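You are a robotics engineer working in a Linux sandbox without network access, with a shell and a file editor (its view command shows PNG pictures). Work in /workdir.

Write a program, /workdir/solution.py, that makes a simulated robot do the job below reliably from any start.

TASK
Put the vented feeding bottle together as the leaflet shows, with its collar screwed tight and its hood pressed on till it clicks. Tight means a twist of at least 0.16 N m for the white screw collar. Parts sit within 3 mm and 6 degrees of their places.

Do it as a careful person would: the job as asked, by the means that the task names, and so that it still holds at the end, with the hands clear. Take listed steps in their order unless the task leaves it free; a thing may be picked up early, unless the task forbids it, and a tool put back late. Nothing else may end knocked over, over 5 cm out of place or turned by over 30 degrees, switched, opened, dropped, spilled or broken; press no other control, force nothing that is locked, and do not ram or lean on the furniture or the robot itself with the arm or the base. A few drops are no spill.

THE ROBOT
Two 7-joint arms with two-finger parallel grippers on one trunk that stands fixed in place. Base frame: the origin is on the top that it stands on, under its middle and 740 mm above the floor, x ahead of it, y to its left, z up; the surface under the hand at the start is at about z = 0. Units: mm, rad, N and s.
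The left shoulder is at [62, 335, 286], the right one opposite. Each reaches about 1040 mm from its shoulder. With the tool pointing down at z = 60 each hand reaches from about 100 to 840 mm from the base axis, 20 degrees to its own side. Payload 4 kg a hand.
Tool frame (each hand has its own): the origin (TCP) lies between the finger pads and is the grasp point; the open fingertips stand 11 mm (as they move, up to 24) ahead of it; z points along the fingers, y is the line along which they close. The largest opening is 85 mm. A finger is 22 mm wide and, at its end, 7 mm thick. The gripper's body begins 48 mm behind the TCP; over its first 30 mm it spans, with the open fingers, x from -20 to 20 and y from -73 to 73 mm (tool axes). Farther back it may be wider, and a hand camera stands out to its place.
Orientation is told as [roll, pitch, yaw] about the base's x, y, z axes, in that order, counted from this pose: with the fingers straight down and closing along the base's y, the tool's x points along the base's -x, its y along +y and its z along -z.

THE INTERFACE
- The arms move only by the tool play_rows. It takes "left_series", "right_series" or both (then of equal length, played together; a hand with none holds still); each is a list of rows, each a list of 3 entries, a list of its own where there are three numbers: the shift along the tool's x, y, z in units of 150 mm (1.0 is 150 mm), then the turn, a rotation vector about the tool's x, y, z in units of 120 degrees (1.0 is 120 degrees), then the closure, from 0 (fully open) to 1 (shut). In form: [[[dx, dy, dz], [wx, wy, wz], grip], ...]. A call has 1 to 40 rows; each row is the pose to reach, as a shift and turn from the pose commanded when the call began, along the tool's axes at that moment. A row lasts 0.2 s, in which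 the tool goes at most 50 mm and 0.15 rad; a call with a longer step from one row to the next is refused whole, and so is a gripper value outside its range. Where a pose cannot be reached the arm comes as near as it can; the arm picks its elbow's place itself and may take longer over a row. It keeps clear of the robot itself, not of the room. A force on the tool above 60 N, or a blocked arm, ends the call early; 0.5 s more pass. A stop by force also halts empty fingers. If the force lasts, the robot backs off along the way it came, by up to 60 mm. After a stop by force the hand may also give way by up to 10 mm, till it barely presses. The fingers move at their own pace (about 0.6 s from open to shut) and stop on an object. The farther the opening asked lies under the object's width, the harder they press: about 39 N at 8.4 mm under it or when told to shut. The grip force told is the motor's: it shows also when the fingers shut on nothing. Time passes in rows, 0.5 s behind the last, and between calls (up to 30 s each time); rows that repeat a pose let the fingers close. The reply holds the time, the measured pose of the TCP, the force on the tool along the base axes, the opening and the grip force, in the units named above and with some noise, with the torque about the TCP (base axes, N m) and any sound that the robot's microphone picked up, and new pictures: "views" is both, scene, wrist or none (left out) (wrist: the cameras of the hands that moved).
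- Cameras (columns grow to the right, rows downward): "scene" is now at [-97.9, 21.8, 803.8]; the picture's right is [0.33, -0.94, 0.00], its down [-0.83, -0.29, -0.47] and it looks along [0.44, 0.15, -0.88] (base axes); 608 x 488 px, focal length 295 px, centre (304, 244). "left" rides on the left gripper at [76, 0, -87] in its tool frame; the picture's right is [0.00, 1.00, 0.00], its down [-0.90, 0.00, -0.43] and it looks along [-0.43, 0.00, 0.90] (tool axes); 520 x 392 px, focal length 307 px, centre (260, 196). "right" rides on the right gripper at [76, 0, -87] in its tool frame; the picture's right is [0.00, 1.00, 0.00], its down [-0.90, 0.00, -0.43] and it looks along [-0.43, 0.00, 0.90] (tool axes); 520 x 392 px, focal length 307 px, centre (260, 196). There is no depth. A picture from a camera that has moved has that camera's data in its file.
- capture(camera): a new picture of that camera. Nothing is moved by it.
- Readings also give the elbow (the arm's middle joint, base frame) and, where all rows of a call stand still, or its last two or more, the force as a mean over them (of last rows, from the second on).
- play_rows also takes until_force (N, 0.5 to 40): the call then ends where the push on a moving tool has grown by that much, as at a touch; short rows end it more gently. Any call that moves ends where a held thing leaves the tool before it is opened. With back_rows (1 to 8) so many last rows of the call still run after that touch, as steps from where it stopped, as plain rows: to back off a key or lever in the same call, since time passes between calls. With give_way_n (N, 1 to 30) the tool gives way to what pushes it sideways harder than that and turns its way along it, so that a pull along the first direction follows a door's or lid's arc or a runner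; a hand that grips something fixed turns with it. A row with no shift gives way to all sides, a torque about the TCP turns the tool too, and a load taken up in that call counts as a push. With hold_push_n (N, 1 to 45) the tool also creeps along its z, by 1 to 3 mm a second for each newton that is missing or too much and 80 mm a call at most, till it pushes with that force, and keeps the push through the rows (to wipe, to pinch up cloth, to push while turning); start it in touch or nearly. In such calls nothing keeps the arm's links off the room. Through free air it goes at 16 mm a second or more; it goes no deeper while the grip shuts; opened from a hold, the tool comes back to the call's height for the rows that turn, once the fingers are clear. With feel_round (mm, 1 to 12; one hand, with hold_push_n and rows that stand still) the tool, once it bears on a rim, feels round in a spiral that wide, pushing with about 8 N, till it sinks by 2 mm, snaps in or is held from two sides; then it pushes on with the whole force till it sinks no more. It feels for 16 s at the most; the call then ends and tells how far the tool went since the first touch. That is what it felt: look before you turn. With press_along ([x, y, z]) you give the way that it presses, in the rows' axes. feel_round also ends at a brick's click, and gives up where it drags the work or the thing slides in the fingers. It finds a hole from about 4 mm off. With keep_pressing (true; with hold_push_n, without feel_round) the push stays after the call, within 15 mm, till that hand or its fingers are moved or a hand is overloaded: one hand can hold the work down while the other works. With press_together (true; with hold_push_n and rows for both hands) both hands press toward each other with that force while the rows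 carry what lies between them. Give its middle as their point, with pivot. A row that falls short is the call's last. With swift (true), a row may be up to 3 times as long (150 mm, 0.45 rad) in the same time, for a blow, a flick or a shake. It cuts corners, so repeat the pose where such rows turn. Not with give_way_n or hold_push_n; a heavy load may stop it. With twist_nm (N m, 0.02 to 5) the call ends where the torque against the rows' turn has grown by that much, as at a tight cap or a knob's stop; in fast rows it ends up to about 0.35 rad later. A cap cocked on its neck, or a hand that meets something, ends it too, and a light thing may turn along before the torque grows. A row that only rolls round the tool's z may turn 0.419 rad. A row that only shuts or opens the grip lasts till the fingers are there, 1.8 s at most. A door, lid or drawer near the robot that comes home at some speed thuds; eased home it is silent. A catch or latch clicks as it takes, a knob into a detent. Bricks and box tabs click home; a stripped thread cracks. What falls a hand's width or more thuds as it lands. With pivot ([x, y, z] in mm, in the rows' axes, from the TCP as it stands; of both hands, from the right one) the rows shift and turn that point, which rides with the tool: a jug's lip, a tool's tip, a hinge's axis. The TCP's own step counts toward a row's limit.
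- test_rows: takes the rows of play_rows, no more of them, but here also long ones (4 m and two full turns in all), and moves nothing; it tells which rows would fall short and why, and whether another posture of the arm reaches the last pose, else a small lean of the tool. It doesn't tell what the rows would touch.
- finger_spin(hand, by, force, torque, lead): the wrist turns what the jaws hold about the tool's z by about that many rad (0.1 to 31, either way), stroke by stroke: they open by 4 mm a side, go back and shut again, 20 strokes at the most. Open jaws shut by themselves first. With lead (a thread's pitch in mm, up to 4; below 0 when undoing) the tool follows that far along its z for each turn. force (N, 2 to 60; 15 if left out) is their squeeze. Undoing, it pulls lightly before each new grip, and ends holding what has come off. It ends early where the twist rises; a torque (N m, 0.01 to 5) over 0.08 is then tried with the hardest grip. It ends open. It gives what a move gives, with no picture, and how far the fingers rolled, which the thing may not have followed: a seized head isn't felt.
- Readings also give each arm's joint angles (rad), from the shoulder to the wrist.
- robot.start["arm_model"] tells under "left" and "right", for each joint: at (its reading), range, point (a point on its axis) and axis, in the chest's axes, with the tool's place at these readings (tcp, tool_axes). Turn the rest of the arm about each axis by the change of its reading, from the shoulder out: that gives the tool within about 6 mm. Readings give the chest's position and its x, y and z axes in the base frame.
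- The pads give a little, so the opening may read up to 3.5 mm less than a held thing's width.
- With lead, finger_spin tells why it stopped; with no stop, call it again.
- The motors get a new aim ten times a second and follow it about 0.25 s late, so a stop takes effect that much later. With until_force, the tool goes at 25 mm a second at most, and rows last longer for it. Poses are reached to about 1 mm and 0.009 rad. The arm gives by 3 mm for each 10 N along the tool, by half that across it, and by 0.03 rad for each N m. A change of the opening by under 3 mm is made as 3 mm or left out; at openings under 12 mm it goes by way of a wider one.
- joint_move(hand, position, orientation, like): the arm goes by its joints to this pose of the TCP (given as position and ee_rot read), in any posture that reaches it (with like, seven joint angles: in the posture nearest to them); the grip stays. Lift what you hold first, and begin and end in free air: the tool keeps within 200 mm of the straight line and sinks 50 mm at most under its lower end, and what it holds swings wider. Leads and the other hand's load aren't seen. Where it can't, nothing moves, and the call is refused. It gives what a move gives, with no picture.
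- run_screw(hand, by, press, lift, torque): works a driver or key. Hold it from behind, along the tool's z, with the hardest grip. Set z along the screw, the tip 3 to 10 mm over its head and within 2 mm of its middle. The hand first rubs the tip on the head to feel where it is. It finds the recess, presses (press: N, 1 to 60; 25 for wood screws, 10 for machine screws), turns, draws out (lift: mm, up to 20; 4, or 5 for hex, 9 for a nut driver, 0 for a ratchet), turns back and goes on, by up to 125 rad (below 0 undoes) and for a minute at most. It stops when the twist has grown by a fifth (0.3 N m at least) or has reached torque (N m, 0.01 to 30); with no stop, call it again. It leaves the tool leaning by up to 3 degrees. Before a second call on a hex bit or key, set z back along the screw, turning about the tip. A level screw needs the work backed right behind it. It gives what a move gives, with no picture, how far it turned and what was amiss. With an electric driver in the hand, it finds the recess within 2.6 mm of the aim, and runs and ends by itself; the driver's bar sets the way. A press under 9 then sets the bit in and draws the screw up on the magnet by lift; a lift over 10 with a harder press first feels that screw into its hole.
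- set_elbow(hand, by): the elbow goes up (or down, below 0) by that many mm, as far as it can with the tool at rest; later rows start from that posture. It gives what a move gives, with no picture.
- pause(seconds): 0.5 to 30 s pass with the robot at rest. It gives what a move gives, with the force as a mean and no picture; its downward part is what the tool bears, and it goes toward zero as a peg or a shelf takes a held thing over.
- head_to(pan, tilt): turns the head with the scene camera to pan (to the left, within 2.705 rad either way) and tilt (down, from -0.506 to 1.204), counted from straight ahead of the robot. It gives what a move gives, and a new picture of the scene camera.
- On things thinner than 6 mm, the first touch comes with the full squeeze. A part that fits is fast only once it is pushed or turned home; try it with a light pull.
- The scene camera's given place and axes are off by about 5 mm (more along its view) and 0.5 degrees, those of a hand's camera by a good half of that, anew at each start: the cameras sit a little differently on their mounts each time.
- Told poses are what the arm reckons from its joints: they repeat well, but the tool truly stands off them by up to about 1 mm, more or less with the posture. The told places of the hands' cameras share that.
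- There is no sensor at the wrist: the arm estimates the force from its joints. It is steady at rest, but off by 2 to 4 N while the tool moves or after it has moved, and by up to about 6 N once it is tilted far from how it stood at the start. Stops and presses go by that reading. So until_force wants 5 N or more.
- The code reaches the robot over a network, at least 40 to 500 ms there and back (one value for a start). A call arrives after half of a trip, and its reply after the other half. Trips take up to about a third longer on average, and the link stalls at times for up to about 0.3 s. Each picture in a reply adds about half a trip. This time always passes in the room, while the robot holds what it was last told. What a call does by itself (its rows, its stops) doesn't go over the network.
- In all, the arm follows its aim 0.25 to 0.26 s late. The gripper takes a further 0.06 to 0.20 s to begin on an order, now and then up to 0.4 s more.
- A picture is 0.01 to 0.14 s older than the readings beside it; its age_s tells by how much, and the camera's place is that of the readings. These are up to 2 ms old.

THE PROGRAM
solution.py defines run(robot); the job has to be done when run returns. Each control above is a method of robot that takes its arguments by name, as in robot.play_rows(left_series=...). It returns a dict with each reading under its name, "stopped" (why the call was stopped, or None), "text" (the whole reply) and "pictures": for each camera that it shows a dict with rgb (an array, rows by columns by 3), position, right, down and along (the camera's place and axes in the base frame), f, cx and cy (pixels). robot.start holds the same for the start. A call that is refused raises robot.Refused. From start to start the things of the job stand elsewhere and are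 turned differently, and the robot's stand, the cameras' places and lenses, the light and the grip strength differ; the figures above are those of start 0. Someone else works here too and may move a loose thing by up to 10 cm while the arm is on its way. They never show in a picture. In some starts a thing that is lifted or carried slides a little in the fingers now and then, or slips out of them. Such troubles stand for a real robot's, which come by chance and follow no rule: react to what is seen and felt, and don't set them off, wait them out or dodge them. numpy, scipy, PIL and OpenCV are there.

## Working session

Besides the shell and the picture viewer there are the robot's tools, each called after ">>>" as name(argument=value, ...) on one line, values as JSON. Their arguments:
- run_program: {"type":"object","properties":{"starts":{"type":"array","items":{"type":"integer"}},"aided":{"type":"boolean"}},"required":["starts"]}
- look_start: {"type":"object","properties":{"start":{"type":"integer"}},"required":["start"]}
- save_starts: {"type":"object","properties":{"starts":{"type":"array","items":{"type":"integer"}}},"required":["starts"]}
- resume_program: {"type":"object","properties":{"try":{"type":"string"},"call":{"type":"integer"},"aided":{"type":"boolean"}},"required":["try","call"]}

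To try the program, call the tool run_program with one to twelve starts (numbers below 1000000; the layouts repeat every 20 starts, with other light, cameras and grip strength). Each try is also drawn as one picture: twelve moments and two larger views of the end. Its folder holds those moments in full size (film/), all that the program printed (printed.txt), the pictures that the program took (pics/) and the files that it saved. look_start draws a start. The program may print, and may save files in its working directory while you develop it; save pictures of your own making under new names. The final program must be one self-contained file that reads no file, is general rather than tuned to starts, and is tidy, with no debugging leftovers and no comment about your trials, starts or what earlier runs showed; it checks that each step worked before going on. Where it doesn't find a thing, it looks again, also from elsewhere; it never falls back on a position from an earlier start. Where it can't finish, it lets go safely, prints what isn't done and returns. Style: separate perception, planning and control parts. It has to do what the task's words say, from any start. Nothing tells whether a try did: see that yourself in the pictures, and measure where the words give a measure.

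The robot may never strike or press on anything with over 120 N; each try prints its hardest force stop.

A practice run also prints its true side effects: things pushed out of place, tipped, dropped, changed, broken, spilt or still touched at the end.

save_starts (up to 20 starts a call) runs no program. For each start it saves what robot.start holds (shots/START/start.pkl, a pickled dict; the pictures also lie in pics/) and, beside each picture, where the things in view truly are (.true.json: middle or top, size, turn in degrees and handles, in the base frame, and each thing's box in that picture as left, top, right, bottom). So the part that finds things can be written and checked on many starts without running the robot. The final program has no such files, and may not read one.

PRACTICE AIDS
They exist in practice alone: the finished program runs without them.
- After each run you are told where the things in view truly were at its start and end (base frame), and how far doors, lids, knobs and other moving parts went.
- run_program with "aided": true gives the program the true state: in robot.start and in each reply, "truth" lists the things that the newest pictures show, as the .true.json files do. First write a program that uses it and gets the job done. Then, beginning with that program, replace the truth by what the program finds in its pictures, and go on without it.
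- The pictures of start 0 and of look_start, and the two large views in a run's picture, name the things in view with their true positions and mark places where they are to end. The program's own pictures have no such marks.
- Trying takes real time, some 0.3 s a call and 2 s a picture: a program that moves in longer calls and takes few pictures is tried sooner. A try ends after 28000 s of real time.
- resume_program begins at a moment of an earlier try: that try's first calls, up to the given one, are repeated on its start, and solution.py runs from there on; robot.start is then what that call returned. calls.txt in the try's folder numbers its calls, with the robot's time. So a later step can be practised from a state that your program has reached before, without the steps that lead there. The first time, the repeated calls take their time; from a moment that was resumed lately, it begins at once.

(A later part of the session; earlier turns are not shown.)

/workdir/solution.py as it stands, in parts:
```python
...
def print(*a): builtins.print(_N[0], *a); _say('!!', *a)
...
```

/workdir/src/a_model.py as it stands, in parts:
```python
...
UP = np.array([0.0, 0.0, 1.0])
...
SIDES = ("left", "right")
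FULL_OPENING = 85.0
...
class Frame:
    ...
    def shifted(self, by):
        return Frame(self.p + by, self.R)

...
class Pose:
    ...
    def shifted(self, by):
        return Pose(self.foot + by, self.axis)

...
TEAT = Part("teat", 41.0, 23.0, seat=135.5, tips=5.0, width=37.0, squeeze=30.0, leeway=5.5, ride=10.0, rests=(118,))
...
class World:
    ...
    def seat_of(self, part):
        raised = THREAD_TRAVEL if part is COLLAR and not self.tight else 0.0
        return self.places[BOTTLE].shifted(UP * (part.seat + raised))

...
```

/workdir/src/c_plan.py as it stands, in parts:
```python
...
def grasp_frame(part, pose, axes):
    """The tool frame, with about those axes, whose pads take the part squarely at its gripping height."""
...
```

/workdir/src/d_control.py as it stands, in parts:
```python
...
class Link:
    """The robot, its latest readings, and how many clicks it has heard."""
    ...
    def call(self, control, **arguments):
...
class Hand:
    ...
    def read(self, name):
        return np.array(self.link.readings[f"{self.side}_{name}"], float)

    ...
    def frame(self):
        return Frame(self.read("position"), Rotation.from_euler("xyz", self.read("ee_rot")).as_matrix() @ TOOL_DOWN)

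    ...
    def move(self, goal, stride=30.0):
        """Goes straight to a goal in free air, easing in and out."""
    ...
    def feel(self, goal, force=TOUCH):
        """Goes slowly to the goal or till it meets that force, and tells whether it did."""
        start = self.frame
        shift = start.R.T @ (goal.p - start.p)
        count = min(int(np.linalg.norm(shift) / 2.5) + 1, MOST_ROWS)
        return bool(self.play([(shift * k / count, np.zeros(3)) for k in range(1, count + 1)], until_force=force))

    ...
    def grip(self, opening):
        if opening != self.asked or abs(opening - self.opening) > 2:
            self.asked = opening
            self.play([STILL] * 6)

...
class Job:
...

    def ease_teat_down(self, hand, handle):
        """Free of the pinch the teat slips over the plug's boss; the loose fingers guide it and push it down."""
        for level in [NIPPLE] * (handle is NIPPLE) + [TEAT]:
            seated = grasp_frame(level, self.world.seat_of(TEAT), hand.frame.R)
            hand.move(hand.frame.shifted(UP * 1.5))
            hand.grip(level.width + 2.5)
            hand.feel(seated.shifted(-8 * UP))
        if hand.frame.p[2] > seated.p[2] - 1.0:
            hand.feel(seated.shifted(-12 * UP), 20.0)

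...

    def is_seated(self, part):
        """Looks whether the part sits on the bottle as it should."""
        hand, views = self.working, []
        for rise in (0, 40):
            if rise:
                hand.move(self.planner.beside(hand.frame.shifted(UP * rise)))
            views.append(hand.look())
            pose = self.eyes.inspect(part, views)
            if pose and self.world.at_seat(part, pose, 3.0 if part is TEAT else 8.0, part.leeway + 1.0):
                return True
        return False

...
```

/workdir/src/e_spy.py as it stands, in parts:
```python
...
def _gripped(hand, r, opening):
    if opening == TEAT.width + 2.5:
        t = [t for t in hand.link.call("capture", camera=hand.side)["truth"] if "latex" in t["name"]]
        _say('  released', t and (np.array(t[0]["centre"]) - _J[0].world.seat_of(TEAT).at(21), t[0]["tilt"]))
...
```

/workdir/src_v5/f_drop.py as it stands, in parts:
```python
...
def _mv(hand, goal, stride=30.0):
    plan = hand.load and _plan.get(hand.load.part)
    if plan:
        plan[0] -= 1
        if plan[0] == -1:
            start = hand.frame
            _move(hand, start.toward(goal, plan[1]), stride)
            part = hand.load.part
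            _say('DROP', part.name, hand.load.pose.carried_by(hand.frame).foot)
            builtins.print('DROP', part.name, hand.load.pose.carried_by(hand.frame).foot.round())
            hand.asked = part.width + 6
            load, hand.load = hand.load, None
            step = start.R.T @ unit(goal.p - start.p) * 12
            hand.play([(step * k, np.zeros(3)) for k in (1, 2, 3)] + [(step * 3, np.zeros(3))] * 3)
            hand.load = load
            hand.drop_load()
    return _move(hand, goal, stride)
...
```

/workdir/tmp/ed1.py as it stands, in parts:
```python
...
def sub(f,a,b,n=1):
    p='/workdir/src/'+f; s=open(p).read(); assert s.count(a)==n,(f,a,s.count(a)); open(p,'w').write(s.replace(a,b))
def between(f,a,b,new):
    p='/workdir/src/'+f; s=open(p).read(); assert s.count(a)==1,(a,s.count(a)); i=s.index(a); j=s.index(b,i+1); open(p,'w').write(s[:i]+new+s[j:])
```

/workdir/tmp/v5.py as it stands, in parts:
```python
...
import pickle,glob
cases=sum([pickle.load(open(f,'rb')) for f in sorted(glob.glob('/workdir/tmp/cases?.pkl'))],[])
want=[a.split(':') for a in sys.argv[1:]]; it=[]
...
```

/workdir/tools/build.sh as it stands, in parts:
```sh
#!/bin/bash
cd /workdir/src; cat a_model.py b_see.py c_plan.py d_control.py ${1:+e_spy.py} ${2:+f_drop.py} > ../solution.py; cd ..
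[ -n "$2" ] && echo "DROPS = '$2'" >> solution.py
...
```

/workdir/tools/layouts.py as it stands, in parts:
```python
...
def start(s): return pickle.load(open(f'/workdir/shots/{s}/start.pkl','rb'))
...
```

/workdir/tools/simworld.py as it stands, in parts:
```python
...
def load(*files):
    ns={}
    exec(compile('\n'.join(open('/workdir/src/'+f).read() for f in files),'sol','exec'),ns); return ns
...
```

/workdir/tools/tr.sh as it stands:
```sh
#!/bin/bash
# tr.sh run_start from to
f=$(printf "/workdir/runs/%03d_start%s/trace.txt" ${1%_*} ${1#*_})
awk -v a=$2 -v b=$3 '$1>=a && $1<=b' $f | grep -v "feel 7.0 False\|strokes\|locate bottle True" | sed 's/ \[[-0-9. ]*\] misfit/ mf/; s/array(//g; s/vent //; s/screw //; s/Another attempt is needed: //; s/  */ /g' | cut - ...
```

>>> run_program(starts=[53,55,57,59,54,52,43,48,41,45,46,44], aided=true)

```text
start 53: the program ran to its end; ended at 483 s after 220 calls; force stops 0; side effects: none; picture: runs/060_start53/film.png
truly, at the start (base frame, mm): wide-neck feeding bottle middle [197.0, 8.0, 63.0], turned -102.0 degrees; blue vent tube middle [293.0, 186.0, 65.0], turned -98.0 degrees; green vent plug middle [268.0, 119.0, 13.0], turned -98.0 degrees; yellow latex teat middle [239.0, -99.0, 25.0], turned -104.0 degrees; white screw collar middle [254.0, -173.0, 21.0], turned -104.0 degrees; blue teat hood middle [206.0, -231.0, 25.0], turned -104.0 degrees; feeding bottle leaflet middle [542.0, -35.0, 133.0], turned -84.0 degrees; vent parts tray middle [278.0, 153.0, 32.0], turned -98.0 degrees; teat parts tray middle [237.0, -169.0, 7.0], turned -104.0 degrees
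truly, at the end (base frame, mm): wide-neck feeding bottle middle [196.0, 9.0, 63.0], turned -102.0 degrees; blue vent tube middle [196.0, 10.0, 73.0], turned -147.0 degrees; yellow latex teat middle [195.0, 9.0, 156.0], turned 167.0 degrees; white screw collar middle [196.0, 9.0, 131.0], turned -103.0 degrees; blue teat hood middle [196.0, 9.0, 163.0], turned -103.0 degrees; vent parts tray middle [278.0, 153.0, 32.0], turned -98.0 degrees; teat parts tray middle [236.0, -169.0, 7.0], turned -104.0 degrees; feeding bottle leaflet middle [542.0, -35.0, 133.0], turned -84.0 degrees
219 The bottle is put together: the collar is tight and the hood has clicked.

start 55: the program ran to its end; ended at 452 s after 209 calls; force stops 0; side effects: none; picture: runs/060_start55/film.png
truly, at the start (base frame, mm): wide-neck feeding bottle middle [540.0, -80.0, 63.0], turned 0.0 degrees; blue vent tube middle [355.0, -114.0, 65.0], turned 21.0 degrees; green vent plug middle [426.0, -104.0, 13.0], turned 21.0 degrees; yellow latex teat middle [631.0, -81.0, 25.0], turned 3.0 degrees; white screw collar middle [697.0, -45.0, 21.0], turned 3.0 degrees; blue teat hood middle [767.0, -74.0, 25.0], turned 3.0 degrees; feeding bottle leaflet middle [438.0, 178.0, 133.0], turned -12.0 degrees; vent parts tray middle [391.0, -111.0, 32.0], turned 21.0 degrees
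truly, at the end (base frame, mm): wide-neck feeding bottle middle [543.0, -77.0, 63.0], turned 0.0 degrees; yellow latex teat middle [543.0, -77.0, 156.0], turned -117.0 degrees; white screw collar middle [543.0, -77.0, 131.0], turned 3.0 degrees; blue teat hood middle [543.0, -77.0, 163.0], turned 3.0 degrees; vent parts tray middle [391.0, -111.0, 32.0], turned 21.0 degrees; feeding bottle leaflet middle [438.0, 178.0, 133.0], turned -12.0 degrees; teat parts tray middle [698.0, -63.0, 7.0], turned 3.0 degrees
208 The bottle is put together: the collar is tight and the hood has clicked.

start 57: the program ran to its end; ended at 468 s after 212 calls; force stops 0; side effects: none; picture: runs/060_start57/film.png
truly, at the start (base frame, mm): wide-neck feeding bottle middle [540.0, -92.0, 63.0], turned 13.0 degrees; blue vent tube middle [349.0, -83.0, 65.0], turned -18.0 degrees; green vent plug middle [411.0, -119.0, 13.0], turned -18.0 degrees; yellow latex teat middle [656.0, -106.0, 25.0], turned 0.0 degrees; white screw collar middle [724.0, -73.0, 21.0], turned 0.0 degrees; blue teat hood middle [792.0, -105.0, 25.0], turned 0.0 degrees; feeding bottle leaflet middle [574.0, 195.0, 133.0], turned -18.0 degrees; vent parts tray middle [379.0, -104.0, 32.0], turned -18.0 degrees; teat parts tray middle [724.0, -91.0, 7.0], turned 0.0 degrees
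truly, at the end (base frame, mm): wide-neck feeding bottle middle [541.0, -91.0, 63.0], turned 13.0 degrees; yellow latex teat middle [541.0, -92.0, 156.0], turned -169.0 degrees; white screw collar middle [541.0, -91.0, 131.0], turned -9.0 degrees; blue teat hood middle [541.0, -91.0, 163.0], turned 0.0 degrees; vent parts tray middle [379.0, -104.0, 32.0], turned -18.0 degrees; feeding bottle leaflet middle [574.0, 195.0, 133.0], turned -18.0 degrees; teat parts tray middle [724.0, -91.0, 7.0], turned 0.0 degrees
211 The bottle is put together: the collar is tight and the hood has clicked.

start 59: the program ran to its end; ended at 490 s after 212 calls; force stops 0; side effects: none; picture: runs/060_start59/film.png
truly, at the start (base frame, mm): wide-neck feeding bottle middle [282.0, 145.0, 63.0], turned -81.0 degrees; blue vent tube middle [295.0, 333.0, 65.0], turned -89.0 degrees; green vent plug middle [280.0, 263.0, 13.0], turned -89.0 degrees; yellow latex teat middle [272.0, -2.0, 25.0], turned -96.0 degrees; white screw collar middle [298.0, -73.0, 21.0], turned -96.0 degrees; blue teat hood middle [258.0, -137.0, 25.0], turned -96.0 degrees; feeding bottle leaflet middle [557.0, 174.0, 133.0], turned -90.0 degrees; teat parts tray middle [280.0, -71.0, 7.0], turned -96.0 degrees; vent parts tray middle [285.0, 298.0, 32.0], turned -89.0 degrees
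truly, at the end (base frame, mm): wide-neck feeding bottle middle [281.0, 146.0, 63.0], turned -82.0 degrees; yellow latex teat middle [280.0, 146.0, 156.0], turned -97.0 degrees; white screw collar middle [281.0, 146.0, 131.0], turned -97.0 degrees; blue teat hood middle [281.0, 146.0, 163.0], turned -96.0 degrees; vent parts tray middle [285.0, 298.0, 32.0], turned -89.0 degrees; feeding bottle leaflet middle [557.0, 174.0, 133.0], turned -90.0 degrees; teat parts tray middle [280.0, -71.0, 7.0], turned -96.0 degrees
211 The bottle is put together: the collar is tight and the hood has clicked.

start 54: the program ran to its end; ended at 609 s after 267 calls; force stops 0; side effects: none; picture: runs/060_start54/film.png
truly, at the start (base frame, mm): wide-neck feeding bottle middle [213.0, 72.0, 63.0], turned -96.0 degrees; blue vent tube middle [314.0, 244.0, 65.0], turned -88.0 degrees; green vent plug middle [302.0, 173.0, 13.0], turned -88.0 degrees; yellow latex teat middle [230.0, -49.0, 25.0], turned -92.0 degrees; white screw collar middle [261.0, -118.0, 21.0], turned -92.0 degrees; blue teat hood middle [226.0, -185.0, 25.0], turned -92.0 degrees; feeding bottle leaflet middle [532.0, -35.0, 133.0], turned -79.0 degrees; vent parts tray middle [305.0, 209.0, 32.0], turned -88.0 degrees; teat parts tray middle [243.0, -117.0, 7.0], turned -92.0 degrees
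truly, at the end (base frame, mm): wide-neck feeding bottle middle [210.0, 73.0, 63.0], turned -95.0 degrees; yellow latex teat middle [211.0, 73.0, 156.0], turned -84.0 degrees; white screw collar middle [210.0, 73.0, 131.0], turned -91.0 degrees; blue teat hood middle [210.0, 73.0, 163.0], turned -92.0 degrees; vent parts tray middle [305.0, 209.0, 32.0], turned -88.0 degrees; teat parts tray middle [243.0, -117.0, 7.0], turned -92.0 degrees; feeding bottle leaflet middle [532.0, -35.0, 133.0], turned -79.0 degrees
123 Another attempt is needed: the teat doesn't sit right.
266 The bottle is put together: the collar is tight and the hood has clicked.

start 52: the program ran to its end; ended at 495 s after 222 calls; force stops 0; side effects: none; picture: runs/060_start52/film.png
truly, at the start (base frame, mm): wide-neck feeding bottle middle [231.0, 40.0, 63.0], turned -79.0 degrees; blue vent tube middle [283.0, 263.0, 65.0], turned -103.0 degrees; green vent plug middle [253.0, 198.0, 13.0], turned -103.0 degrees; yellow latex teat middle [167.0, -56.0, 25.0], turned -92.0 degrees; white screw collar middle [197.0, -125.0, 21.0], turned -92.0 degrees; blue teat hood middle [162.0, -192.0, 25.0], turned -92.0 degrees; feeding bottle leaflet middle [505.0, -7.0, 133.0], turned -83.0 degrees; vent parts tray middle [265.0, 231.0, 32.0], turned -103.0 degrees; teat parts tray middle [179.0, -124.0, 7.0], turned -92.0 degrees
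truly, at the end (base frame, mm): wide-neck feeding bottle middle [229.0, 39.0, 63.0], turned -78.0 degrees; blue vent tube middle [229.0, 38.0, 73.0], turned -101.0 degrees; yellow latex teat middle [229.0, 39.0, 156.0], turned -151.0 degrees; white screw collar middle [229.0, 39.0, 131.0], turned -91.0 degrees; blue teat hood middle [229.0, 39.0, 163.0], turned -92.0 degrees; feeding bottle leaflet middle [505.0, -7.0, 133.0], turned -83.0 degrees; teat parts tray middle [180.0, -124.0, 7.0], turned -92.0 degrees; vent parts tray middle [265.0, 231.0, 32.0], turned -103.0 degrees
221 The bottle is put together: the collar is tight and the hood has clicked.

start 43: the program ran to its end; ended at 554 s after 219 calls; force stops 0; side effects: none; picture: runs/060_start43/film.png
truly, at the start (base frame, mm): wide-neck feeding bottle middle [223.0, 4.0, 63.0], turned -103.0 degrees; blue vent tube middle [240.0, 183.0, 65.0], turned -93.0 degrees; green vent plug middle [221.0, 114.0, 13.0], turned -93.0 degrees; yellow latex teat middle [208.0, -106.0, 25.0], turned -104.0 degrees; white screw collar middle [225.0, -180.0, 21.0], turned -104.0 degrees; blue teat hood middle [177.0, -239.0, 25.0], turned -104.0 degrees; feeding bottle leaflet middle [505.0, -2.0, 133.0], turned -87.0 degrees; vent parts tray middle [228.0, 149.0, 32.0], turned -93.0 degrees; teat parts tray middle [207.0, -176.0, 7.0], turned -104.0 degrees
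truly, at the end (base frame, mm): wide-neck feeding bottle middle [223.0, 5.0, 63.0], turned -102.0 degrees; blue vent tube middle [223.0, 5.0, 73.0], turned -96.0 degrees; yellow latex teat middle [223.0, 5.0, 156.0], turned 47.0 degrees; white screw collar middle [223.0, 5.0, 131.0], turned -103.0 degrees; blue teat hood middle [223.0, 5.0, 163.0], turned -97.0 degrees; vent parts tray middle [228.0, 149.0, 32.0], turned -93.0 degrees; feeding bottle leaflet middle [505.0, -2.0, 133.0], turned -87.0 degrees; teat parts tray middle [207.0, -176.0, 7.0], turned -104.0 degrees
218 The bottle is put together: the collar is tight and the hood has clicked.

start 48: the program ran to its end; ended at 510 s after 223 calls; force stops 0; side effects: none; picture: runs/060_start48/film.png
truly, at the start (base frame, mm): wide-neck feeding bottle middle [227.0, 65.0, 63.0], turned -84.0 degrees; blue vent tube middle [276.0, 252.0, 65.0], turned -98.0 degrees; green vent plug middle [252.0, 184.0, 13.0], turned -98.0 degrees; yellow latex teat middle [232.0, -45.0, 25.0], turned -104.0 degrees; white screw collar middle [247.0, -119.0, 21.0], turned -104.0 degrees; blue teat hood middle [199.0, -176.0, 25.0], turned -104.0 degrees; feeding bottle leaflet middle [504.0, 76.0, 133.0], turned -84.0 degrees; teat parts tray middle [230.0, -114.0, 7.0], turned -104.0 degrees; vent parts tray middle [261.0, 218.0, 32.0], turned -98.0 degrees
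truly, at the end (base frame, mm): wide-neck feeding bottle middle [227.0, 66.0, 63.0], turned -84.0 degrees; yellow latex teat middle [228.0, 66.0, 156.0], turned -104.0 degrees; white screw collar middle [227.0, 66.0, 131.0], turned -104.0 degrees; blue teat hood middle [227.0, 66.0, 163.0], turned -105.0 degrees; feeding bottle leaflet middle [504.0, 76.0, 133.0], turned -84.0 degrees; vent parts tray middle [261.0, 218.0, 32.0], turned -98.0 degrees; teat parts tray middle [230.0, -114.0, 7.0], turned -104.0 degrees
222 The bottle is put together: the collar is tight and the hood has clicked.

start 41: the program ran to its end; ended at 526 s after 213 calls; force stops 0; side effects: none; picture: runs/060_start41/film.png
truly, at the start (base frame, mm): wide-neck feeding bottle middle [360.0, -84.0, 63.0], turned 148.0 degrees; blue vent tube middle [525.0, -191.0, 65.0], turned 135.0 degrees; green vent plug middle [485.0, -131.0, 13.0], turned 135.0 degrees; yellow latex teat middle [303.0, 11.0, 25.0], turned 138.0 degrees; white screw collar middle [231.0, 32.0, 21.0], turned 138.0 degrees; blue teat hood middle [203.0, 102.0, 25.0], turned 138.0 degrees; feeding bottle leaflet middle [205.0, -190.0, 133.0], turned 135.0 degrees; teat parts tray middle [243.0, 45.0, 7.0], turned 138.0 degrees; vent parts tray middle [507.0, -159.0, 32.0], turned 135.0 degrees
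truly, at the end (base frame, mm): wide-neck feeding bottle middle [360.0, -84.0, 63.0], turned 148.0 degrees; blue vent tube middle [359.0, -84.0, 73.0], turned 124.0 degrees; yellow latex teat middle [360.0, -84.0, 156.0], turned 131.0 degrees; white screw collar middle [360.0, -84.0, 131.0], turned 141.0 degrees; blue teat hood middle [360.0, -84.0, 163.0], turned 145.0 degrees; feeding bottle leaflet middle [205.0, -190.0, 133.0], turned 135.0 degrees; vent parts tray middle [507.0, -159.0, 32.0], turned 135.0 degrees; teat parts tray middle [243.0, 45.0, 7.0], turned 138.0 degrees
212 The bottle is put together: the collar is tight and the hood has clicked.

start 45: the program ran to its end; ended at 515 s after 221 calls; force stops 0; side effects: none; picture: runs/060_start45/film.png
truly, at the start (base frame, mm): wide-neck feeding bottle middle [130.0, 130.0, 63.0], turned -78.0 degrees; blue vent tube middle [201.0, 337.0, 65.0], turned -89.0 degrees; green vent plug middle [187.0, 266.0, 13.0], turned -89.0 degrees; yellow latex teat middle [189.0, -4.0, 25.0], turned -65.0 degrees; white screw collar middle [248.0, -52.0, 21.0], turned -65.0 degrees; blue teat hood middle [246.0, -128.0, 25.0], turned -65.0 degrees; feeding bottle leaflet middle [508.0, 105.0, 133.0], turned -93.0 degrees; teat parts tray middle [231.0, -60.0, 7.0], turned -65.0 degrees
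truly, at the end (base frame, mm): wide-neck feeding bottle middle [131.0, 128.0, 63.0], turned -78.0 degrees; yellow latex teat middle [131.0, 128.0, 156.0], turned 20.0 degrees; white screw collar middle [131.0, 128.0, 131.0], turned -69.0 degrees; blue teat hood middle [131.0, 128.0, 163.0], turned -65.0 degrees; vent parts tray middle [191.0, 302.0, 32.0], turned -89.0 degrees; teat parts tray middle [231.0, -59.0, 7.0], turned -65.0 degrees
220 The bottle is put together: the collar is tight and the hood has clicked.

start 46: the program ran to its end; ended at 474 s after 221 calls; force stops 0; side effects: none; picture: runs/060_start46/film.png
truly, at the start (base frame, mm): wide-neck feeding bottle middle [234.0, 103.0, 63.0], turned -82.0 degrees; blue vent tube middle [228.0, 280.0, 65.0], turned -87.0 degrees; green vent plug middle [216.0, 210.0, 13.0], turned -87.0 degrees; yellow latex teat middle [240.0, 1.0, 25.0], turned -93.0 degrees; white screw collar middle [269.0, -68.0, 21.0], turned -93.0 degrees; blue teat hood middle [232.0, -134.0, 25.0], turned -93.0 degrees; feeding bottle leaflet middle [508.0, 165.0, 133.0], turned -75.0 degrees; teat parts tray middle [251.0, -67.0, 7.0], turned -93.0 degrees; vent parts tray middle [220.0, 245.0, 32.0], turned -87.0 degrees
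truly, at the end (base frame, mm): wide-neck feeding bottle middle [232.0, 102.0, 63.0], turned -82.0 degrees; yellow latex teat middle [231.0, 102.0, 156.0], turned 57.0 degrees; white screw collar middle [232.0, 102.0, 131.0], turned -93.0 degrees; blue teat hood middle [232.0, 102.0, 163.0], turned -93.0 degrees; vent parts tray middle [220.0, 245.0, 32.0], turned -87.0 degrees; feeding bottle leaflet middle [508.0, 165.0, 133.0], turned -75.0 degrees; teat parts tray middle [251.0, -67.0, 7.0], turned -93.0 degrees
220 The bottle is put together: the collar is tight and the hood has clicked.

start 44: the program ran to its end; ended at 472 s after 213 calls; force stops 0; side effects: none; picture: runs/060_start44/film.png
truly, at the start (base frame, mm): wide-neck feeding bottle middle [225.0, 123.0, 63.0], turned -121.0 degrees; blue vent tube middle [246.0, 331.0, 65.0], turned -69.0 degrees; green vent plug middle [258.0, 260.0, 13.0], turned -69.0 degrees; yellow latex teat middle [258.0, 17.0, 25.0], turned -98.0 degrees; white screw collar middle [282.0, -55.0, 21.0], turned -98.0 degrees; blue teat hood middle [240.0, -118.0, 25.0], turned -98.0 degrees; feeding bottle leaflet middle [534.0, 17.0, 133.0], turned -88.0 degrees; teat parts tray middle [264.0, -53.0, 7.0], turned -98.0 degrees; vent parts tray middle [250.0, 295.0, 32.0], turned -69.0 degrees
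truly, at the end (base frame, mm): wide-neck feeding bottle middle [225.0, 124.0, 63.0], turned -121.0 degrees; yellow latex teat middle [225.0, 124.0, 156.0], turned -158.0 degrees; white screw collar middle [225.0, 124.0, 131.0], turned -98.0 degrees; blue teat hood middle [225.0, 124.0, 163.0], turned -98.0 degrees; vent parts tray middle [250.0, 295.0, 32.0], turned -69.0 degrees; teat parts tray middle [264.0, -53.0, 7.0], turned -98.0 degrees; feeding bottle leaflet middle [534.0, 17.0, 133.0], turned -88.0 degrees
212 The bottle is put together: the collar is tight and the hood has clicked.
```

```bash
cd /workdir; for r in runs/060_*; do echo ${r#runs/060_} $(grep -m1 -A9 "take_up teat" $r/trace.txt | grep "feel\|released\|inspect" | sed 's/^ *[0-9]* *//; s/6.0 True//; s/inspect teat//; s/array//; s/goal \[[^]]*\]//; s/feel//' | tr '\n' '|'); done; tools/tr.sh 60_54 98 175 150
```

```text
start41 z 199.1 seat [0.3 0.4 9.9]| z 185.5 |released (([ 1.1, -1.2, -0.5]), 0)| z 160.4 | 0.88/1.0 [ 0.3 -0.9 -0.6] err [-0.9 0.4 -0.1] tilt 0.6/0|
start43 z 198.1 seat [-0.6 -0.1 9.7]| z 189.2 |released (([-0.9, 1.3, 2.5]), 4)| z 164.6 | 20.0 True z 162.7 | 0.86/1.0 [0.4 1.3 1.5] err [0.4 0.1 0. ] tilt 0.5/0|
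start44 z 199.3 seat [0.3 0.4 9.5]| z 185.7 |released (([ 0.5, -1.7, -0.5]), 2)| z 162.7 | 0.87/1.0 [-0.3 0.3 -0.3] err [-0.8 1.7 0.2] tilt 1.2/2|
start45 z 199.8 seat [ 0.4 -0. 10.1]| z 188.3 |released (([-0.3, -0.2, 2.5]), 4)| z 164.0 | 20.0 False z 162.0 | 0.80/1.0 [ 0. 0.7 -0.4] err [-1.3 -0.3 -0.9] tilt 1.3/4|
start46 z 199.1 seat [0. 0.1 6.3]| z 187.4 |released (([0.5, 0.1, 2.5]), 4)| z 163.2 | 20.0 True z 161.5 | 0.79/1.0 [-1.1 0.2 -0.7] err [-1.5 0.8 -1.2] tilt 1.4/3|
start48 z 198.2 seat [ 0.1 -0.8 9.5]| z 191.0 |released (([-0.7, 0.3, 3.5]), 3)| z 164.6 | 20.0 True z 160.1 | 0.84/1.0 [ 0.9 0.3 -1.1] err [ 0.7 -0.2 -0.6] tilt 0.7/0|
start52 z 199.1 seat [-0.1 -0.4 9.6]| z 185.6 |released (([ 0.3, -0.2, -0.5]), 2)| z 162.2 | 0.86/1.0 [ 0.4 0.4 -0. ] err [0.2 0.4 0.5] tilt 0.7/1|
start53 z 199.0 seat [-0.3 -0.1 5.6]| z 184.8 |released (([ 0.6, 0.1, -0.5]), 0)| z 160.5 | 0.85/1.0 [ 0.5 0.8 -1.6] err [-0. 0.5 -1.1] tilt 0.7/0|
start54 z 197.8 seat [-0.4 -0.1 9.5]| z 190.4 |released (([-5. , 7.5, 4.5]), 18)| z 168.8 | 20.0 False z 157.8 | 0.58/1.0 [0.4 3.6 2.2] err [-1.8 -2.8 -2.3] tilt 3.2/16|
start55 z 200.9 seat [0.5 0.2 9.2]| z 188.5 |released (([-0.2, 0.1, 1.5]), 6)| z 164.3 | 20.0 False z 162.3 | 0.86/1.0 [-0.1 -0.1 0.5] err [ 1.2 -0.2 0. ] tilt 0.3/0|
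start57 z 197.6 seat [-0.4 0. 9.1]| z 189.5 |released (([-1.1, -0.1, 2.5]), 3)| z 164.7 | 20.0 False z 163.3 | 0.88/1.0 [ 0.9 -1.1 1.7] err [1.1 0.2 0.2] tilt 0.6/0|
start59 z 198.7 seat [0.2 0.4 9.8]| z 191.5 |released (([ 0. , 0.6, -0.5]), 0)| z 159.3 | 0.90/1.0 [ 0.5 0.3 -0.8] err [ 0.4 -1.3 -0.3] tilt 0.1/0|
 98 measure l teat True 0.87/1.0 err [ 0. -0.1 -0.1] tilt 0.0/0 mf +3.7
101 take_up teat 0.76/0.7 8.8 18.4 [-0. 0.2 47.8] [-1.4 0. 2.5]
104 follow teat True 0.83/0.7 [0.1 0.4 0.5 1.3] [-0.2 0.3 1.5 -0. ] err [ 0.1 -0.4 -0.2] tilt 0.0/0 8.8 19.0
107 follow teat True 0.83/0.7 [ 0.4 -0. 0.1 0.6] [ 0.3 -0. 0.5 0. ] err [-0.5 -0.4 0.6] tilt 0.1/0 8.8 18.8
109 feel 6.0 True z 197.8 seat [-0.4 -0.1 9.5]
112 feel 6.0 True z 190.4 goal [0.2 0.1 9.4]
115 released ([-5. , 7.5, 4.5]), 18)
116 feel 6.0 True z 168.8 goal [ 0.5 -0.6 13.6]
117 feel 20.0 False z 157.8 goal [ 2.2 -0. 6.6]
121 inspect teat 0.58/1.0 [0.4 3.6 2.2] err [-1.8 -2.8 -2.3] tilt 3.2/16
123 inspect teat 0.61/2.0 [0.6 2.9 2.8] err [-1.7 -3.2 -1.8] tilt 2.9/16
123 !! the teat doesn't sit right.
124 rivals teat [203. 103.]/143 0.33 107 [198. 103.]/141 0.31 104 [202. 106.]/12 0.22 143 [202. 108.]/13 0.22 151 [202. 110.]/11 0.22 146
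124 locate teat False 0.87/0.3 
124 inspect teat 0.64/1.0 [ 0.1 -0.4 1.4] err [-2.8 -3.8 -3.1] tilt 0.8/16
133 measure r teat True 0.77/1.0 err [-2.8 -7.7 -2.4] tilt 0.0/16 mf +0.3
135 measure r teat True 0.78/1.0 err [-2.3 -7. -1.2] tilt 0.0/16 mf +1.6
139 measure r teat True 0.80/1.0 err [-0.5 -2.6 -2.7] tilt 15.8/16 mf +4.3
144 take_up teat 0.76/0.8 36.7 26.2 [-3. 0.3 26.6] [ 2.1 -0. -1.7]
147 follow teat True 0.72/0.8 [ 0.8 0.2 -0.6 -0.7] [ 0.8 0.2 -0.9 -0. ] err [-0.5 -2.1 -3. ] tilt 0.2/1 36.7 26.6
150 follow teat True 0.73/0.8 [ 0.4 -0.1 -0.9 -0.3] [ 0.5 -0.1 -1.1 -0. ] err [ 0.1 -2. -3.2] tilt 0.2/1 36.7 26.1
153 feel 6.0 True z 172.2 seat [0.2 0.7 5.3]
156 released ([-0.6, 1.6, -0.5]), 0)
157 feel 6.0 True z 161.9 goal [0.1 0.3 6. ]
161 inspect teat 0.83/1.0 [-0.3 0.3 -1.2] err [ 0.4 -1.5 -0.7] tilt 0.7/0
170 measure l collar True 0.69/1.0 err [-1. -0.3 -0. ] tilt 0.0/0 mf +0.0
172 measure l collar True 0.66/1.0 err [-1. -0.3 -0. ] tilt 0.0/0 mf +0.2
```

```bash
cd /workdir && cat > tmp/exp_rel.py <<'EOF'

def run(robot):
    np.set_printoptions(precision=0, suppress=True)
    link = Link(robot)
    class A: side=min(SIDES, key=lambda s: robot.start[s+"_gripper_width"])
    h = Hand(link, A)
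    def look(tag):
        r = link.call("capture", camera=A.side); T = r["truth"]
        t, p = [([t for t in T if k in t["name"]] or [None])[0] for k in ("latex", "plug")]
        c.append(np.array([*(p or t)["centre"][:2], 156]))
        rgb = r["pictures"][A.side]["rgb"].astype(float); m = (rgb[..., 0] > 1.7 * rgb[..., 2] + 10) & (rgb[..., 0] > rgb[..., 1])
        print(tag, t["centre"] - c[0], t["tilt"], '%.1f %.1f/%.1f' % (h.frame.p[2], h.opening, h.read("finger_force")), 'w', m[100:260, 190:330].sum(1).max())
    c = []; look('touch')
    h.asked = 4
    h.move(h.frame.shifted(UP * 2.5)); look('back')
    for ask in (8.5, 11.5):
        h.grip(ask); look('ask %s' % ask)
    h.feel(h.frame.shifted(-UP * 20)); look('push')
    h.grip(39); look('free')
EOF
cat src/a_model.py src/b_see.py src/c_plan.py src/d_control.py tmp/exp_rel.py > solution.py
```

```text
(no output)
```

>>> resume_program(try="060_start54", call=109, aided=true)

```text
start 54: the program ran to its end; ended at 261 s after 11 calls; force stops 0; side effects: none; picture: runs/061_start54/film.png
truly, at the start (base frame, mm): wide-neck feeding bottle middle [213.0, 72.0, 63.0], turned -96.0 degrees; blue vent tube middle [314.0, 244.0, 65.0], turned -88.0 degrees; green vent plug middle [302.0, 173.0, 13.0], turned -88.0 degrees; yellow latex teat middle [230.0, -49.0, 25.0], turned -92.0 degrees; white screw collar middle [261.0, -118.0, 21.0], turned -92.0 degrees; blue teat hood middle [226.0, -185.0, 25.0], turned -92.0 degrees; feeding bottle leaflet middle [532.0, -35.0, 133.0], turned -79.0 degrees; vent parts tray middle [305.0, 209.0, 32.0], turned -88.0 degrees; teat parts tray middle [243.0, -117.0, 7.0], turned -92.0 degrees
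truly, at the end (base frame, mm): wide-neck feeding bottle middle [213.0, 72.0, 63.0], turned -96.0 degrees; blue vent tube middle [212.0, 71.0, 73.0], turned -88.0 degrees; green vent plug middle [211.0, 71.0, 136.0], turned -88.0 degrees; yellow latex teat middle [205.0, 78.0, 161.0], turned -87.0 degrees; white screw collar middle [261.0, -118.0, 21.0], turned -92.0 degrees; blue teat hood middle [226.0, -185.0, 25.0], turned -92.0 degrees; vent parts tray middle [305.0, 209.0, 32.0], turned -88.0 degrees; teat parts tray middle [243.0, -117.0, 7.0], turned -92.0 degrees; feeding bottle leaflet middle [532.0, -35.0, 133.0], turned -79.0 degrees
touch [ 0.  1. 10.] 0 198.1 8.8/18.9 w 55
back [ 0.  1. 12.] 0 200.2 8.8/19.0 w 55
ask 8.5 [-7.  8.  5.] 19 200.0 7.7/0.5 w 78
ask 11.5 [-6.  8.  5.] 18 200.0 11.7/0.0 w 80
push [-6.  7.  5.] 18 191.0 12.1/0.2 w 83
free [-6.  7.  5.] 17 191.0 38.7/0.0 w 83
```

```bash
cd /workdir && python3 - <<'EOF'
import sys, glob, pickle; sys.path.insert(0,'/workdir/tmp')
from ed1 import *
between('d_control.py', '    def ease_teat_down(self, hand, handle):', '    def is_seated', '''    def ease_teat_down(self, hand):
        """Free of the pinch the teat slips over the plug's boss; the loose fingers push it down by its flange."""
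        seated = grasp_frame(TEAT, self.world.seat_of(TEAT), hand.frame.R)
        hand.move(hand.frame.shifted(UP * 2.5))
        hand.grip(TEAT.width + 2)
        hand.feel(seated.shifted(-8 * UP))
        if hand.frame.p[2] > seated.p[2]:
            hand.feel(seated.shifted(-12 * UP), 20.0)

    def let_go(self, hand):
        part, hand.load = hand.load.part, None
        if part is TEAT:
            self.ease_teat_down(hand)
        hand.grip(part.opening)
        hand.move(hand.frame.shifted(UP * 65))
        hand.grip(FULL_OPENING)

''')
sub('e_spy.py', 'if opening == TEAT.width + 2.5:', 'if opening == TEAT.width + 2:')
for run in ('049','054','060'):
    out=[]
    for f in sorted(glob.glob('/workdir/runs/%s_*/log.pkl' % run)):
        T = pickle.load(open(f,'rb'))[-1]['T']
        out.append('/'.join(str(T[k]['tilt']) for k in ('teat','collar','hood')))
    print(run, *out)
EOF
sed -i 's/hand.asked = part.width + 6/hand.asked = hand.load.handle.width + (20 if part is TEAT else 6)/' src/f_drop.py; tools/build.sh spy teat
```

```text
049 0/0/0 0/0/0 0/0/0 0/0/0 0/0/0 0/0/0 0/0/0 0/0/0 0/0/0 0/0/0 0/0/0 0/0/0
054 0/0/0 0/0/0 0/0/0 0/0/0 0/0/0 0/0/0 0/0/0 0/0/0 0/0/0 0/0/0 0/0/0 0/0/0
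060 0/0/0 0/0/0 0/0/0 0/0/0 0/0/0 0/0/0 0/0/0 0/0/0 0/0/0 0/0/0 0/0/0 0/0/0
2019 solution.py
```

>>> run_program(starts=[0,1,2,3,4,5,7,9], aided=true)

```text
start 0: the program ran to its end; ended at 545 s after 225 calls; force stops 0; side effects: none; picture: runs/062_start0/film.png
truly, at the start (base frame, mm): wide-neck feeding bottle middle [239.0, 134.0, 63.0], turned -76.0 degrees; blue vent tube middle [266.0, 330.0, 65.0], turned -88.0 degrees; green vent plug middle [254.0, 260.0, 13.0], turned -88.0 degrees; yellow latex teat middle [282.0, -1.0, 25.0], turned -122.0 degrees; white screw collar middle [274.0, -76.0, 21.0], turned -122.0 degrees; blue teat hood middle [210.0, -116.0, 25.0], turned -122.0 degrees; feeding bottle leaflet middle [561.0, 109.0, 133.0], turned -73.0 degrees; teat parts tray middle [259.0, -66.0, 7.0], turned -122.0 degrees; vent parts tray middle [257.0, 295.0, 32.0], turned -88.0 degrees
truly, at the end (base frame, mm): wide-neck feeding bottle middle [239.0, 135.0, 63.0], turned -75.0 degrees; blue vent tube middle [239.0, 135.0, 73.0], turned -88.0 degrees; green vent plug middle [239.0, 135.0, 136.0], turned -87.0 degrees; yellow latex teat middle [175.0, 125.0, 14.0], turned -83.0 degrees; white screw collar middle [274.0, -76.0, 21.0], turned -122.0 degrees; blue teat hood middle [210.0, -116.0, 25.0], turned -122.0 degrees; feeding bottle leaflet middle [561.0, 109.0, 133.0], turned -73.0 degrees; teat parts tray middle [259.0, -67.0, 7.0], turned -122.0 degrees
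DROP teat [227. 114. 167.]
99 Another attempt is needed: the teat slipped out of the fingers.
106 Another attempt is needed: the robot refused joint_move (it found no way there; nothing moved).
110 Another attempt is needed: the robot refused joint_move (it found no way there; nothing moved).
142 Another attempt is needed: the robot refused joint_move (it found no way there; nothing moved).
146 Another attempt is needed: no hand can take the teat.
150 Another attempt is needed: no hand can take the teat.
182 Another attempt is needed: no hand can take the teat.
186 Another attempt is needed: no hand can take the teat.
190 Another attempt is needed: no hand can take the teat.
222 Stopped, because 9 attempts at the teat went wrong. Not done: the teat is not fitted; the screw collar is not fitted; the hood is not fitted; the collar is not tight; the hood has not clicked.

start 1: the program ran to its end; ended at 704 s after 291 calls; force stops 0; side effects: none; picture: runs/062_start1/film.png
truly, at the start (base frame, mm): wide-neck feeding bottle middle [360.0, -84.0, 63.0], turned 148.0 degrees; blue vent tube middle [525.0, -191.0, 65.0], turned 135.0 degrees; green vent plug middle [485.0, -131.0, 13.0], turned 135.0 degrees; yellow latex teat middle [303.0, 11.0, 25.0], turned 138.0 degrees; white screw collar middle [231.0, 32.0, 21.0], turned 138.0 degrees; blue teat hood middle [203.0, 102.0, 25.0], turned 138.0 degrees; vent parts tray middle [507.0, -159.0, 32.0], turned 135.0 degrees; feeding bottle leaflet middle [205.0, -190.0, 133.0], turned 135.0 degrees; teat parts tray middle [243.0, 45.0, 7.0], turned 138.0 degrees
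truly, at the end (base frame, mm): wide-neck feeding bottle middle [363.0, -85.0, 63.0], turned 152.0 degrees; blue vent tube middle [362.0, -85.0, 73.0], turned 139.0 degrees; yellow latex teat middle [363.0, -86.0, 156.0], turned 129.0 degrees; white screw collar middle [363.0, -85.0, 131.0], turned 134.0 degrees; blue teat hood middle [363.0, -85.0, 163.0], turned 138.0 degrees; feeding bottle leaflet middle [205.0, -190.0, 133.0], turned 135.0 degrees; vent parts tray middle [507.0, -159.0, 32.0], turned 135.0 degrees; teat parts tray middle [243.0, 45.0, 7.0], turned 138.0 degrees
DROP teat [310. -52. 167.]
95 Another attempt is needed: the teat slipped out of the fingers.
290 The bottle is put together: the collar is tight and the hood has clicked.

start 2: the program ran to its end; ended at 624 s after 230 calls; force stops 0; side effects: none; picture: runs/062_start2/film.png
truly, at the start (base frame, mm): wide-neck feeding bottle middle [216.0, -18.0, 63.0], turned -55.0 degrees; blue vent tube middle [222.0, 169.0, 65.0], turned -81.0 degrees; green vent plug middle [218.0, 98.0, 13.0], turned -81.0 degrees; yellow latex teat middle [194.0, -155.0, 25.0], turned -77.0 degrees; white screw collar middle [241.0, -214.0, 21.0], turned -77.0 degrees; blue teat hood middle [225.0, -288.0, 25.0], turned -77.0 degrees; feeding bottle leaflet middle [480.0, 20.0, 133.0], turned -104.0 degrees; vent parts tray middle [217.0, 133.0, 32.0], turned -81.0 degrees
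truly, at the end (base frame, mm): wide-neck feeding bottle middle [216.0, -18.0, 63.0], turned -55.0 degrees; blue vent tube middle [216.0, -18.0, 73.0], turned -81.0 degrees; green vent plug middle [216.0, -19.0, 136.0], turned -81.0 degrees; yellow latex teat middle [210.0, 138.0, 18.0], turned -28.0 degrees; white screw collar middle [241.0, -214.0, 21.0], turned -77.0 degrees; blue teat hood middle [225.0, -288.0, 25.0], turned -77.0 degrees; feeding bottle leaflet middle [480.0, 20.0, 133.0], turned -104.0 degrees
DROP teat [196.  17. 166.]
107 Another attempt is needed: the teat slipped out of the fingers.
114 Another attempt is needed: no hand can take the teat.
118 Another attempt is needed: no hand can take the teat.
150 Another attempt is needed: no hand can take the teat.
154 Another attempt is needed: no hand can take the teat.
158 Another attempt is needed: no hand can take the teat.
190 Another attempt is needed: no hand can take the teat.
194 Another attempt is needed: no hand can take the teat.
198 Another attempt is needed: no hand can take the teat.
230 Stopped, because 9 attempts at the teat went wrong. Not done: the teat is not fitted; the screw collar is not fitted; the hood is not fitted; the collar is not tight; the hood has not clicked.

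start 3: the program ran to its end; ended at 588 s after 247 calls; force stops 0; side effects: none; picture: runs/062_start3/film.png
truly, at the start (base frame, mm): wide-neck feeding bottle middle [223.0, 4.0, 63.0], turned -103.0 degrees; blue vent tube middle [240.0, 183.0, 65.0], turned -93.0 degrees; green vent plug middle [221.0, 114.0, 13.0], turned -93.0 degrees; yellow latex teat middle [208.0, -106.0, 25.0], turned -104.0 degrees; white screw collar middle [225.0, -180.0, 21.0], turned -104.0 degrees; blue teat hood middle [177.0, -239.0, 25.0], turned -104.0 degrees; feeding bottle leaflet middle [505.0, -2.0, 133.0], turned -87.0 degrees; vent parts tray middle [228.0, 149.0, 32.0], turned -93.0 degrees; teat parts tray middle [207.0, -176.0, 7.0], turned -104.0 degrees
truly, at the end (base frame, mm): wide-neck feeding bottle middle [224.0, 4.0, 63.0], turned -101.0 degrees; yellow latex teat middle [224.0, 4.0, 156.0], turned -99.0 degrees; white screw collar middle [224.0, 4.0, 131.0], turned -103.0 degrees; blue teat hood middle [224.0, 4.0, 163.0], turned -105.0 degrees; vent parts tray middle [228.0, 149.0, 32.0], turned -93.0 degrees; feeding bottle leaflet middle [505.0, -2.0, 133.0], turned -87.0 degrees; teat parts tray middle [207.0, -176.0, 7.0], turned -104.0 degrees
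DROP teat [ 208. -106.  150.]
101 Another attempt is needed: the teat slipped out of the fingers.
207 Another attempt is needed: the hood is not where it was.
246 The bottle is put together: the collar is tight and the hood has clicked.

start 4: the program ran to its end; ended at 652 s after 284 calls; force stops 0; side effects: none; picture: runs/062_start4/film.png
truly, at the start (base frame, mm): wide-neck feeding bottle middle [225.0, 123.0, 63.0], turned -121.0 degrees; blue vent tube middle [246.0, 331.0, 65.0], turned -69.0 degrees; green vent plug middle [258.0, 260.0, 13.0], turned -69.0 degrees; yellow latex teat middle [258.0, 17.0, 25.0], turned -98.0 degrees; white screw collar middle [282.0, -55.0, 21.0], turned -98.0 degrees; blue teat hood middle [240.0, -118.0, 25.0], turned -98.0 degrees; feeding bottle leaflet middle [534.0, 17.0, 133.0], turned -88.0 degrees; teat parts tray middle [264.0, -53.0, 7.0], turned -98.0 degrees; vent parts tray middle [250.0, 295.0, 32.0], turned -69.0 degrees
truly, at the end (base frame, mm): wide-neck feeding bottle middle [224.0, 122.0, 63.0], turned -121.0 degrees; yellow latex teat middle [225.0, 122.0, 156.0], turned 113.0 degrees; white screw collar middle [224.0, 122.0, 131.0], turned -97.0 degrees; blue teat hood middle [224.0, 122.0, 163.0], turned -98.0 degrees; vent parts tray middle [250.0, 295.0, 32.0], turned -69.0 degrees; teat parts tray middle [264.0, -52.0, 7.0], turned -98.0 degrees; feeding bottle leaflet middle [534.0, 17.0, 133.0], turned -88.0 degrees
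DROP teat [219.  93. 166.]
96 Another attempt is needed: the teat slipped out of the fingers.
136 A look is left out: the robot refused joint_move (it found no way there; nothing moved).
138 A look is left out: the robot refused joint_move (it found no way there; nothing moved).
281 The bottle is put together: the collar is tight and the hood has clicked.

start 5: the program ran to its end; ended at 545 s after 218 calls; force stops 0; side effects: none; picture: runs/062_start5/film.png
truly, at the start (base frame, mm): wide-neck feeding bottle middle [130.0, 130.0, 63.0], turned -78.0 degrees; blue vent tube middle [201.0, 337.0, 65.0], turned -89.0 degrees; green vent plug middle [187.0, 266.0, 13.0], turned -89.0 degrees; yellow latex teat middle [189.0, -4.0, 25.0], turned -65.0 degrees; white screw collar middle [248.0, -52.0, 21.0], turned -65.0 degrees; blue teat hood middle [246.0, -128.0, 25.0], turned -65.0 degrees; feeding bottle leaflet middle [508.0, 105.0, 133.0], turned -93.0 degrees; teat parts tray middle [231.0, -60.0, 7.0], turned -65.0 degrees
truly, at the end (base frame, mm): wide-neck feeding bottle middle [131.0, 129.0, 63.0], turned -79.0 degrees; blue vent tube middle [132.0, 129.0, 73.0], turned -86.0 degrees; green vent plug middle [131.0, 130.0, 136.0], turned -89.0 degrees; yellow latex teat middle [83.0, 85.0, 14.0], turned -30.0 degrees; white screw collar middle [248.0, -52.0, 21.0], turned -65.0 degrees; blue teat hood middle [246.0, -128.0, 25.0], turned -65.0 degrees; feeding bottle leaflet middle [508.0, 105.0, 133.0], turned -93.0 degrees; teat parts tray middle [231.0, -59.0, 7.0], turned -65.0 degrees
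DROP teat [108. 112. 166.]
95 Another attempt is needed: the teat slipped out of the fingers.
102 Another attempt is needed: no hand can take the teat.
106 Another attempt is needed: no hand can take the teat.
138 Another attempt is needed: no hand can take the teat.
142 Another attempt is needed: no hand can take the teat.
146 Another attempt is needed: no hand can take the teat.
178 Another attempt is needed: no hand can take the teat.
182 Another attempt is needed: no hand can take the teat.
186 Another attempt is needed: no hand can take the teat.
218 Stopped, because 9 attempts at the teat went wrong. Not done: the teat is not fitted; the screw collar is not fitted; the hood is not fitted; the collar is not tight; the hood has not clicked.

start 7: the program ran to its end; ended at 840 s after 327 calls; force stops 0; side effects: none; picture: runs/062_start7/film.png
truly, at the start (base frame, mm): wide-neck feeding bottle middle [441.0, -47.0, 63.0], turned -15.0 degrees; blue vent tube middle [260.0, -53.0, 65.0], turned -1.0 degrees; green vent plug middle [329.0, -69.0, 13.0], turned -1.0 degrees; yellow latex teat middle [538.0, -118.0, 25.0], turned -3.0 degrees; white screw collar middle [608.0, -89.0, 21.0], turned -3.0 degrees; blue teat hood middle [674.0, -125.0, 25.0], turned -3.0 degrees; feeding bottle leaflet middle [532.0, 171.0, 133.0], turned -14.0 degrees; vent parts tray middle [295.0, -63.0, 32.0], turned -1.0 degrees; teat parts tray middle [607.0, -107.0, 7.0], turned -3.0 degrees
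truly, at the end (base frame, mm): wide-neck feeding bottle middle [440.0, -47.0, 63.0], turned -17.0 degrees; yellow latex teat middle [440.0, -48.0, 156.0], turned 176.0 degrees; white screw collar middle [440.0, -47.0, 131.0], turned -1.0 degrees; blue teat hood middle [440.0, -47.0, 163.0], turned -3.0 degrees; feeding bottle leaflet middle [532.0, 171.0, 133.0], turned -14.0 degrees; vent parts tray middle [296.0, -60.0, 32.0], turned -1.0 degrees; teat parts tray middle [607.0, -107.0, 7.0], turned -3.0 degrees
DROP teat [458. -80. 167.]
96 Another attempt is needed: the teat slipped out of the fingers.
120 Another attempt is needed: the fingers touched something on their way to the teat.
162 Another attempt is needed: the teat is not where it was.
326 The bottle is put together: the collar is tight and the hood has clicked.

start 9: the program ran to its end; ended at 1233 s after 465 calls; force stops 0; side effects: none; picture: runs/062_start9/film.png
truly, at the start (base frame, mm): wide-neck feeding bottle middle [252.0, 127.0, 63.0], turned -84.0 degrees; blue vent tube middle [262.0, 301.0, 65.0], turned -93.0 degrees; green vent plug middle [243.0, 232.0, 13.0], turned -93.0 degrees; yellow latex teat middle [272.0, 5.0, 25.0], turned -96.0 degrees; white screw collar middle [297.0, -66.0, 21.0], turned -96.0 degrees; blue teat hood middle [257.0, -130.0, 25.0], turned -96.0 degrees; teat parts tray middle [279.0, -64.0, 7.0], turned -96.0 degrees; feeding bottle leaflet middle [503.0, 193.0, 133.0], turned -99.0 degrees; vent parts tray middle [250.0, 267.0, 32.0], turned -93.0 degrees
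truly, at the end (base frame, mm): wide-neck feeding bottle middle [251.0, 129.0, 63.0], turned -83.0 degrees; yellow latex teat middle [251.0, 129.0, 156.0], turned -113.0 degrees; white screw collar middle [251.0, 129.0, 131.0], turned -103.0 degrees; blue teat hood middle [251.0, 129.0, 163.0], turned -99.0 degrees; feeding bottle leaflet middle [503.0, 193.0, 133.0], turned -99.0 degrees; vent parts tray middle [250.0, 267.0, 32.0], turned -93.0 degrees; teat parts tray middle [279.0, -64.0, 7.0], turned -96.0 degrees
DROP teat [279.  44. 166.]
95 Another attempt is needed: the teat slipped out of the fingers.
102 Another attempt is needed: no hand can take the teat.
129 Another attempt is needed: the robot refused joint_move (it found no way there; nothing moved).
170 Another attempt is needed: no hand can take the teat.
220 Another attempt is needed: the robot refused joint_move (it found no way there; nothing moved).
251 Another attempt is needed: the robot refused joint_move (it found no way there; nothing moved).
420 Another attempt is needed: the hood is not where it was.
461 The bottle is put together: the collar is tight and the hood has clicked.
```

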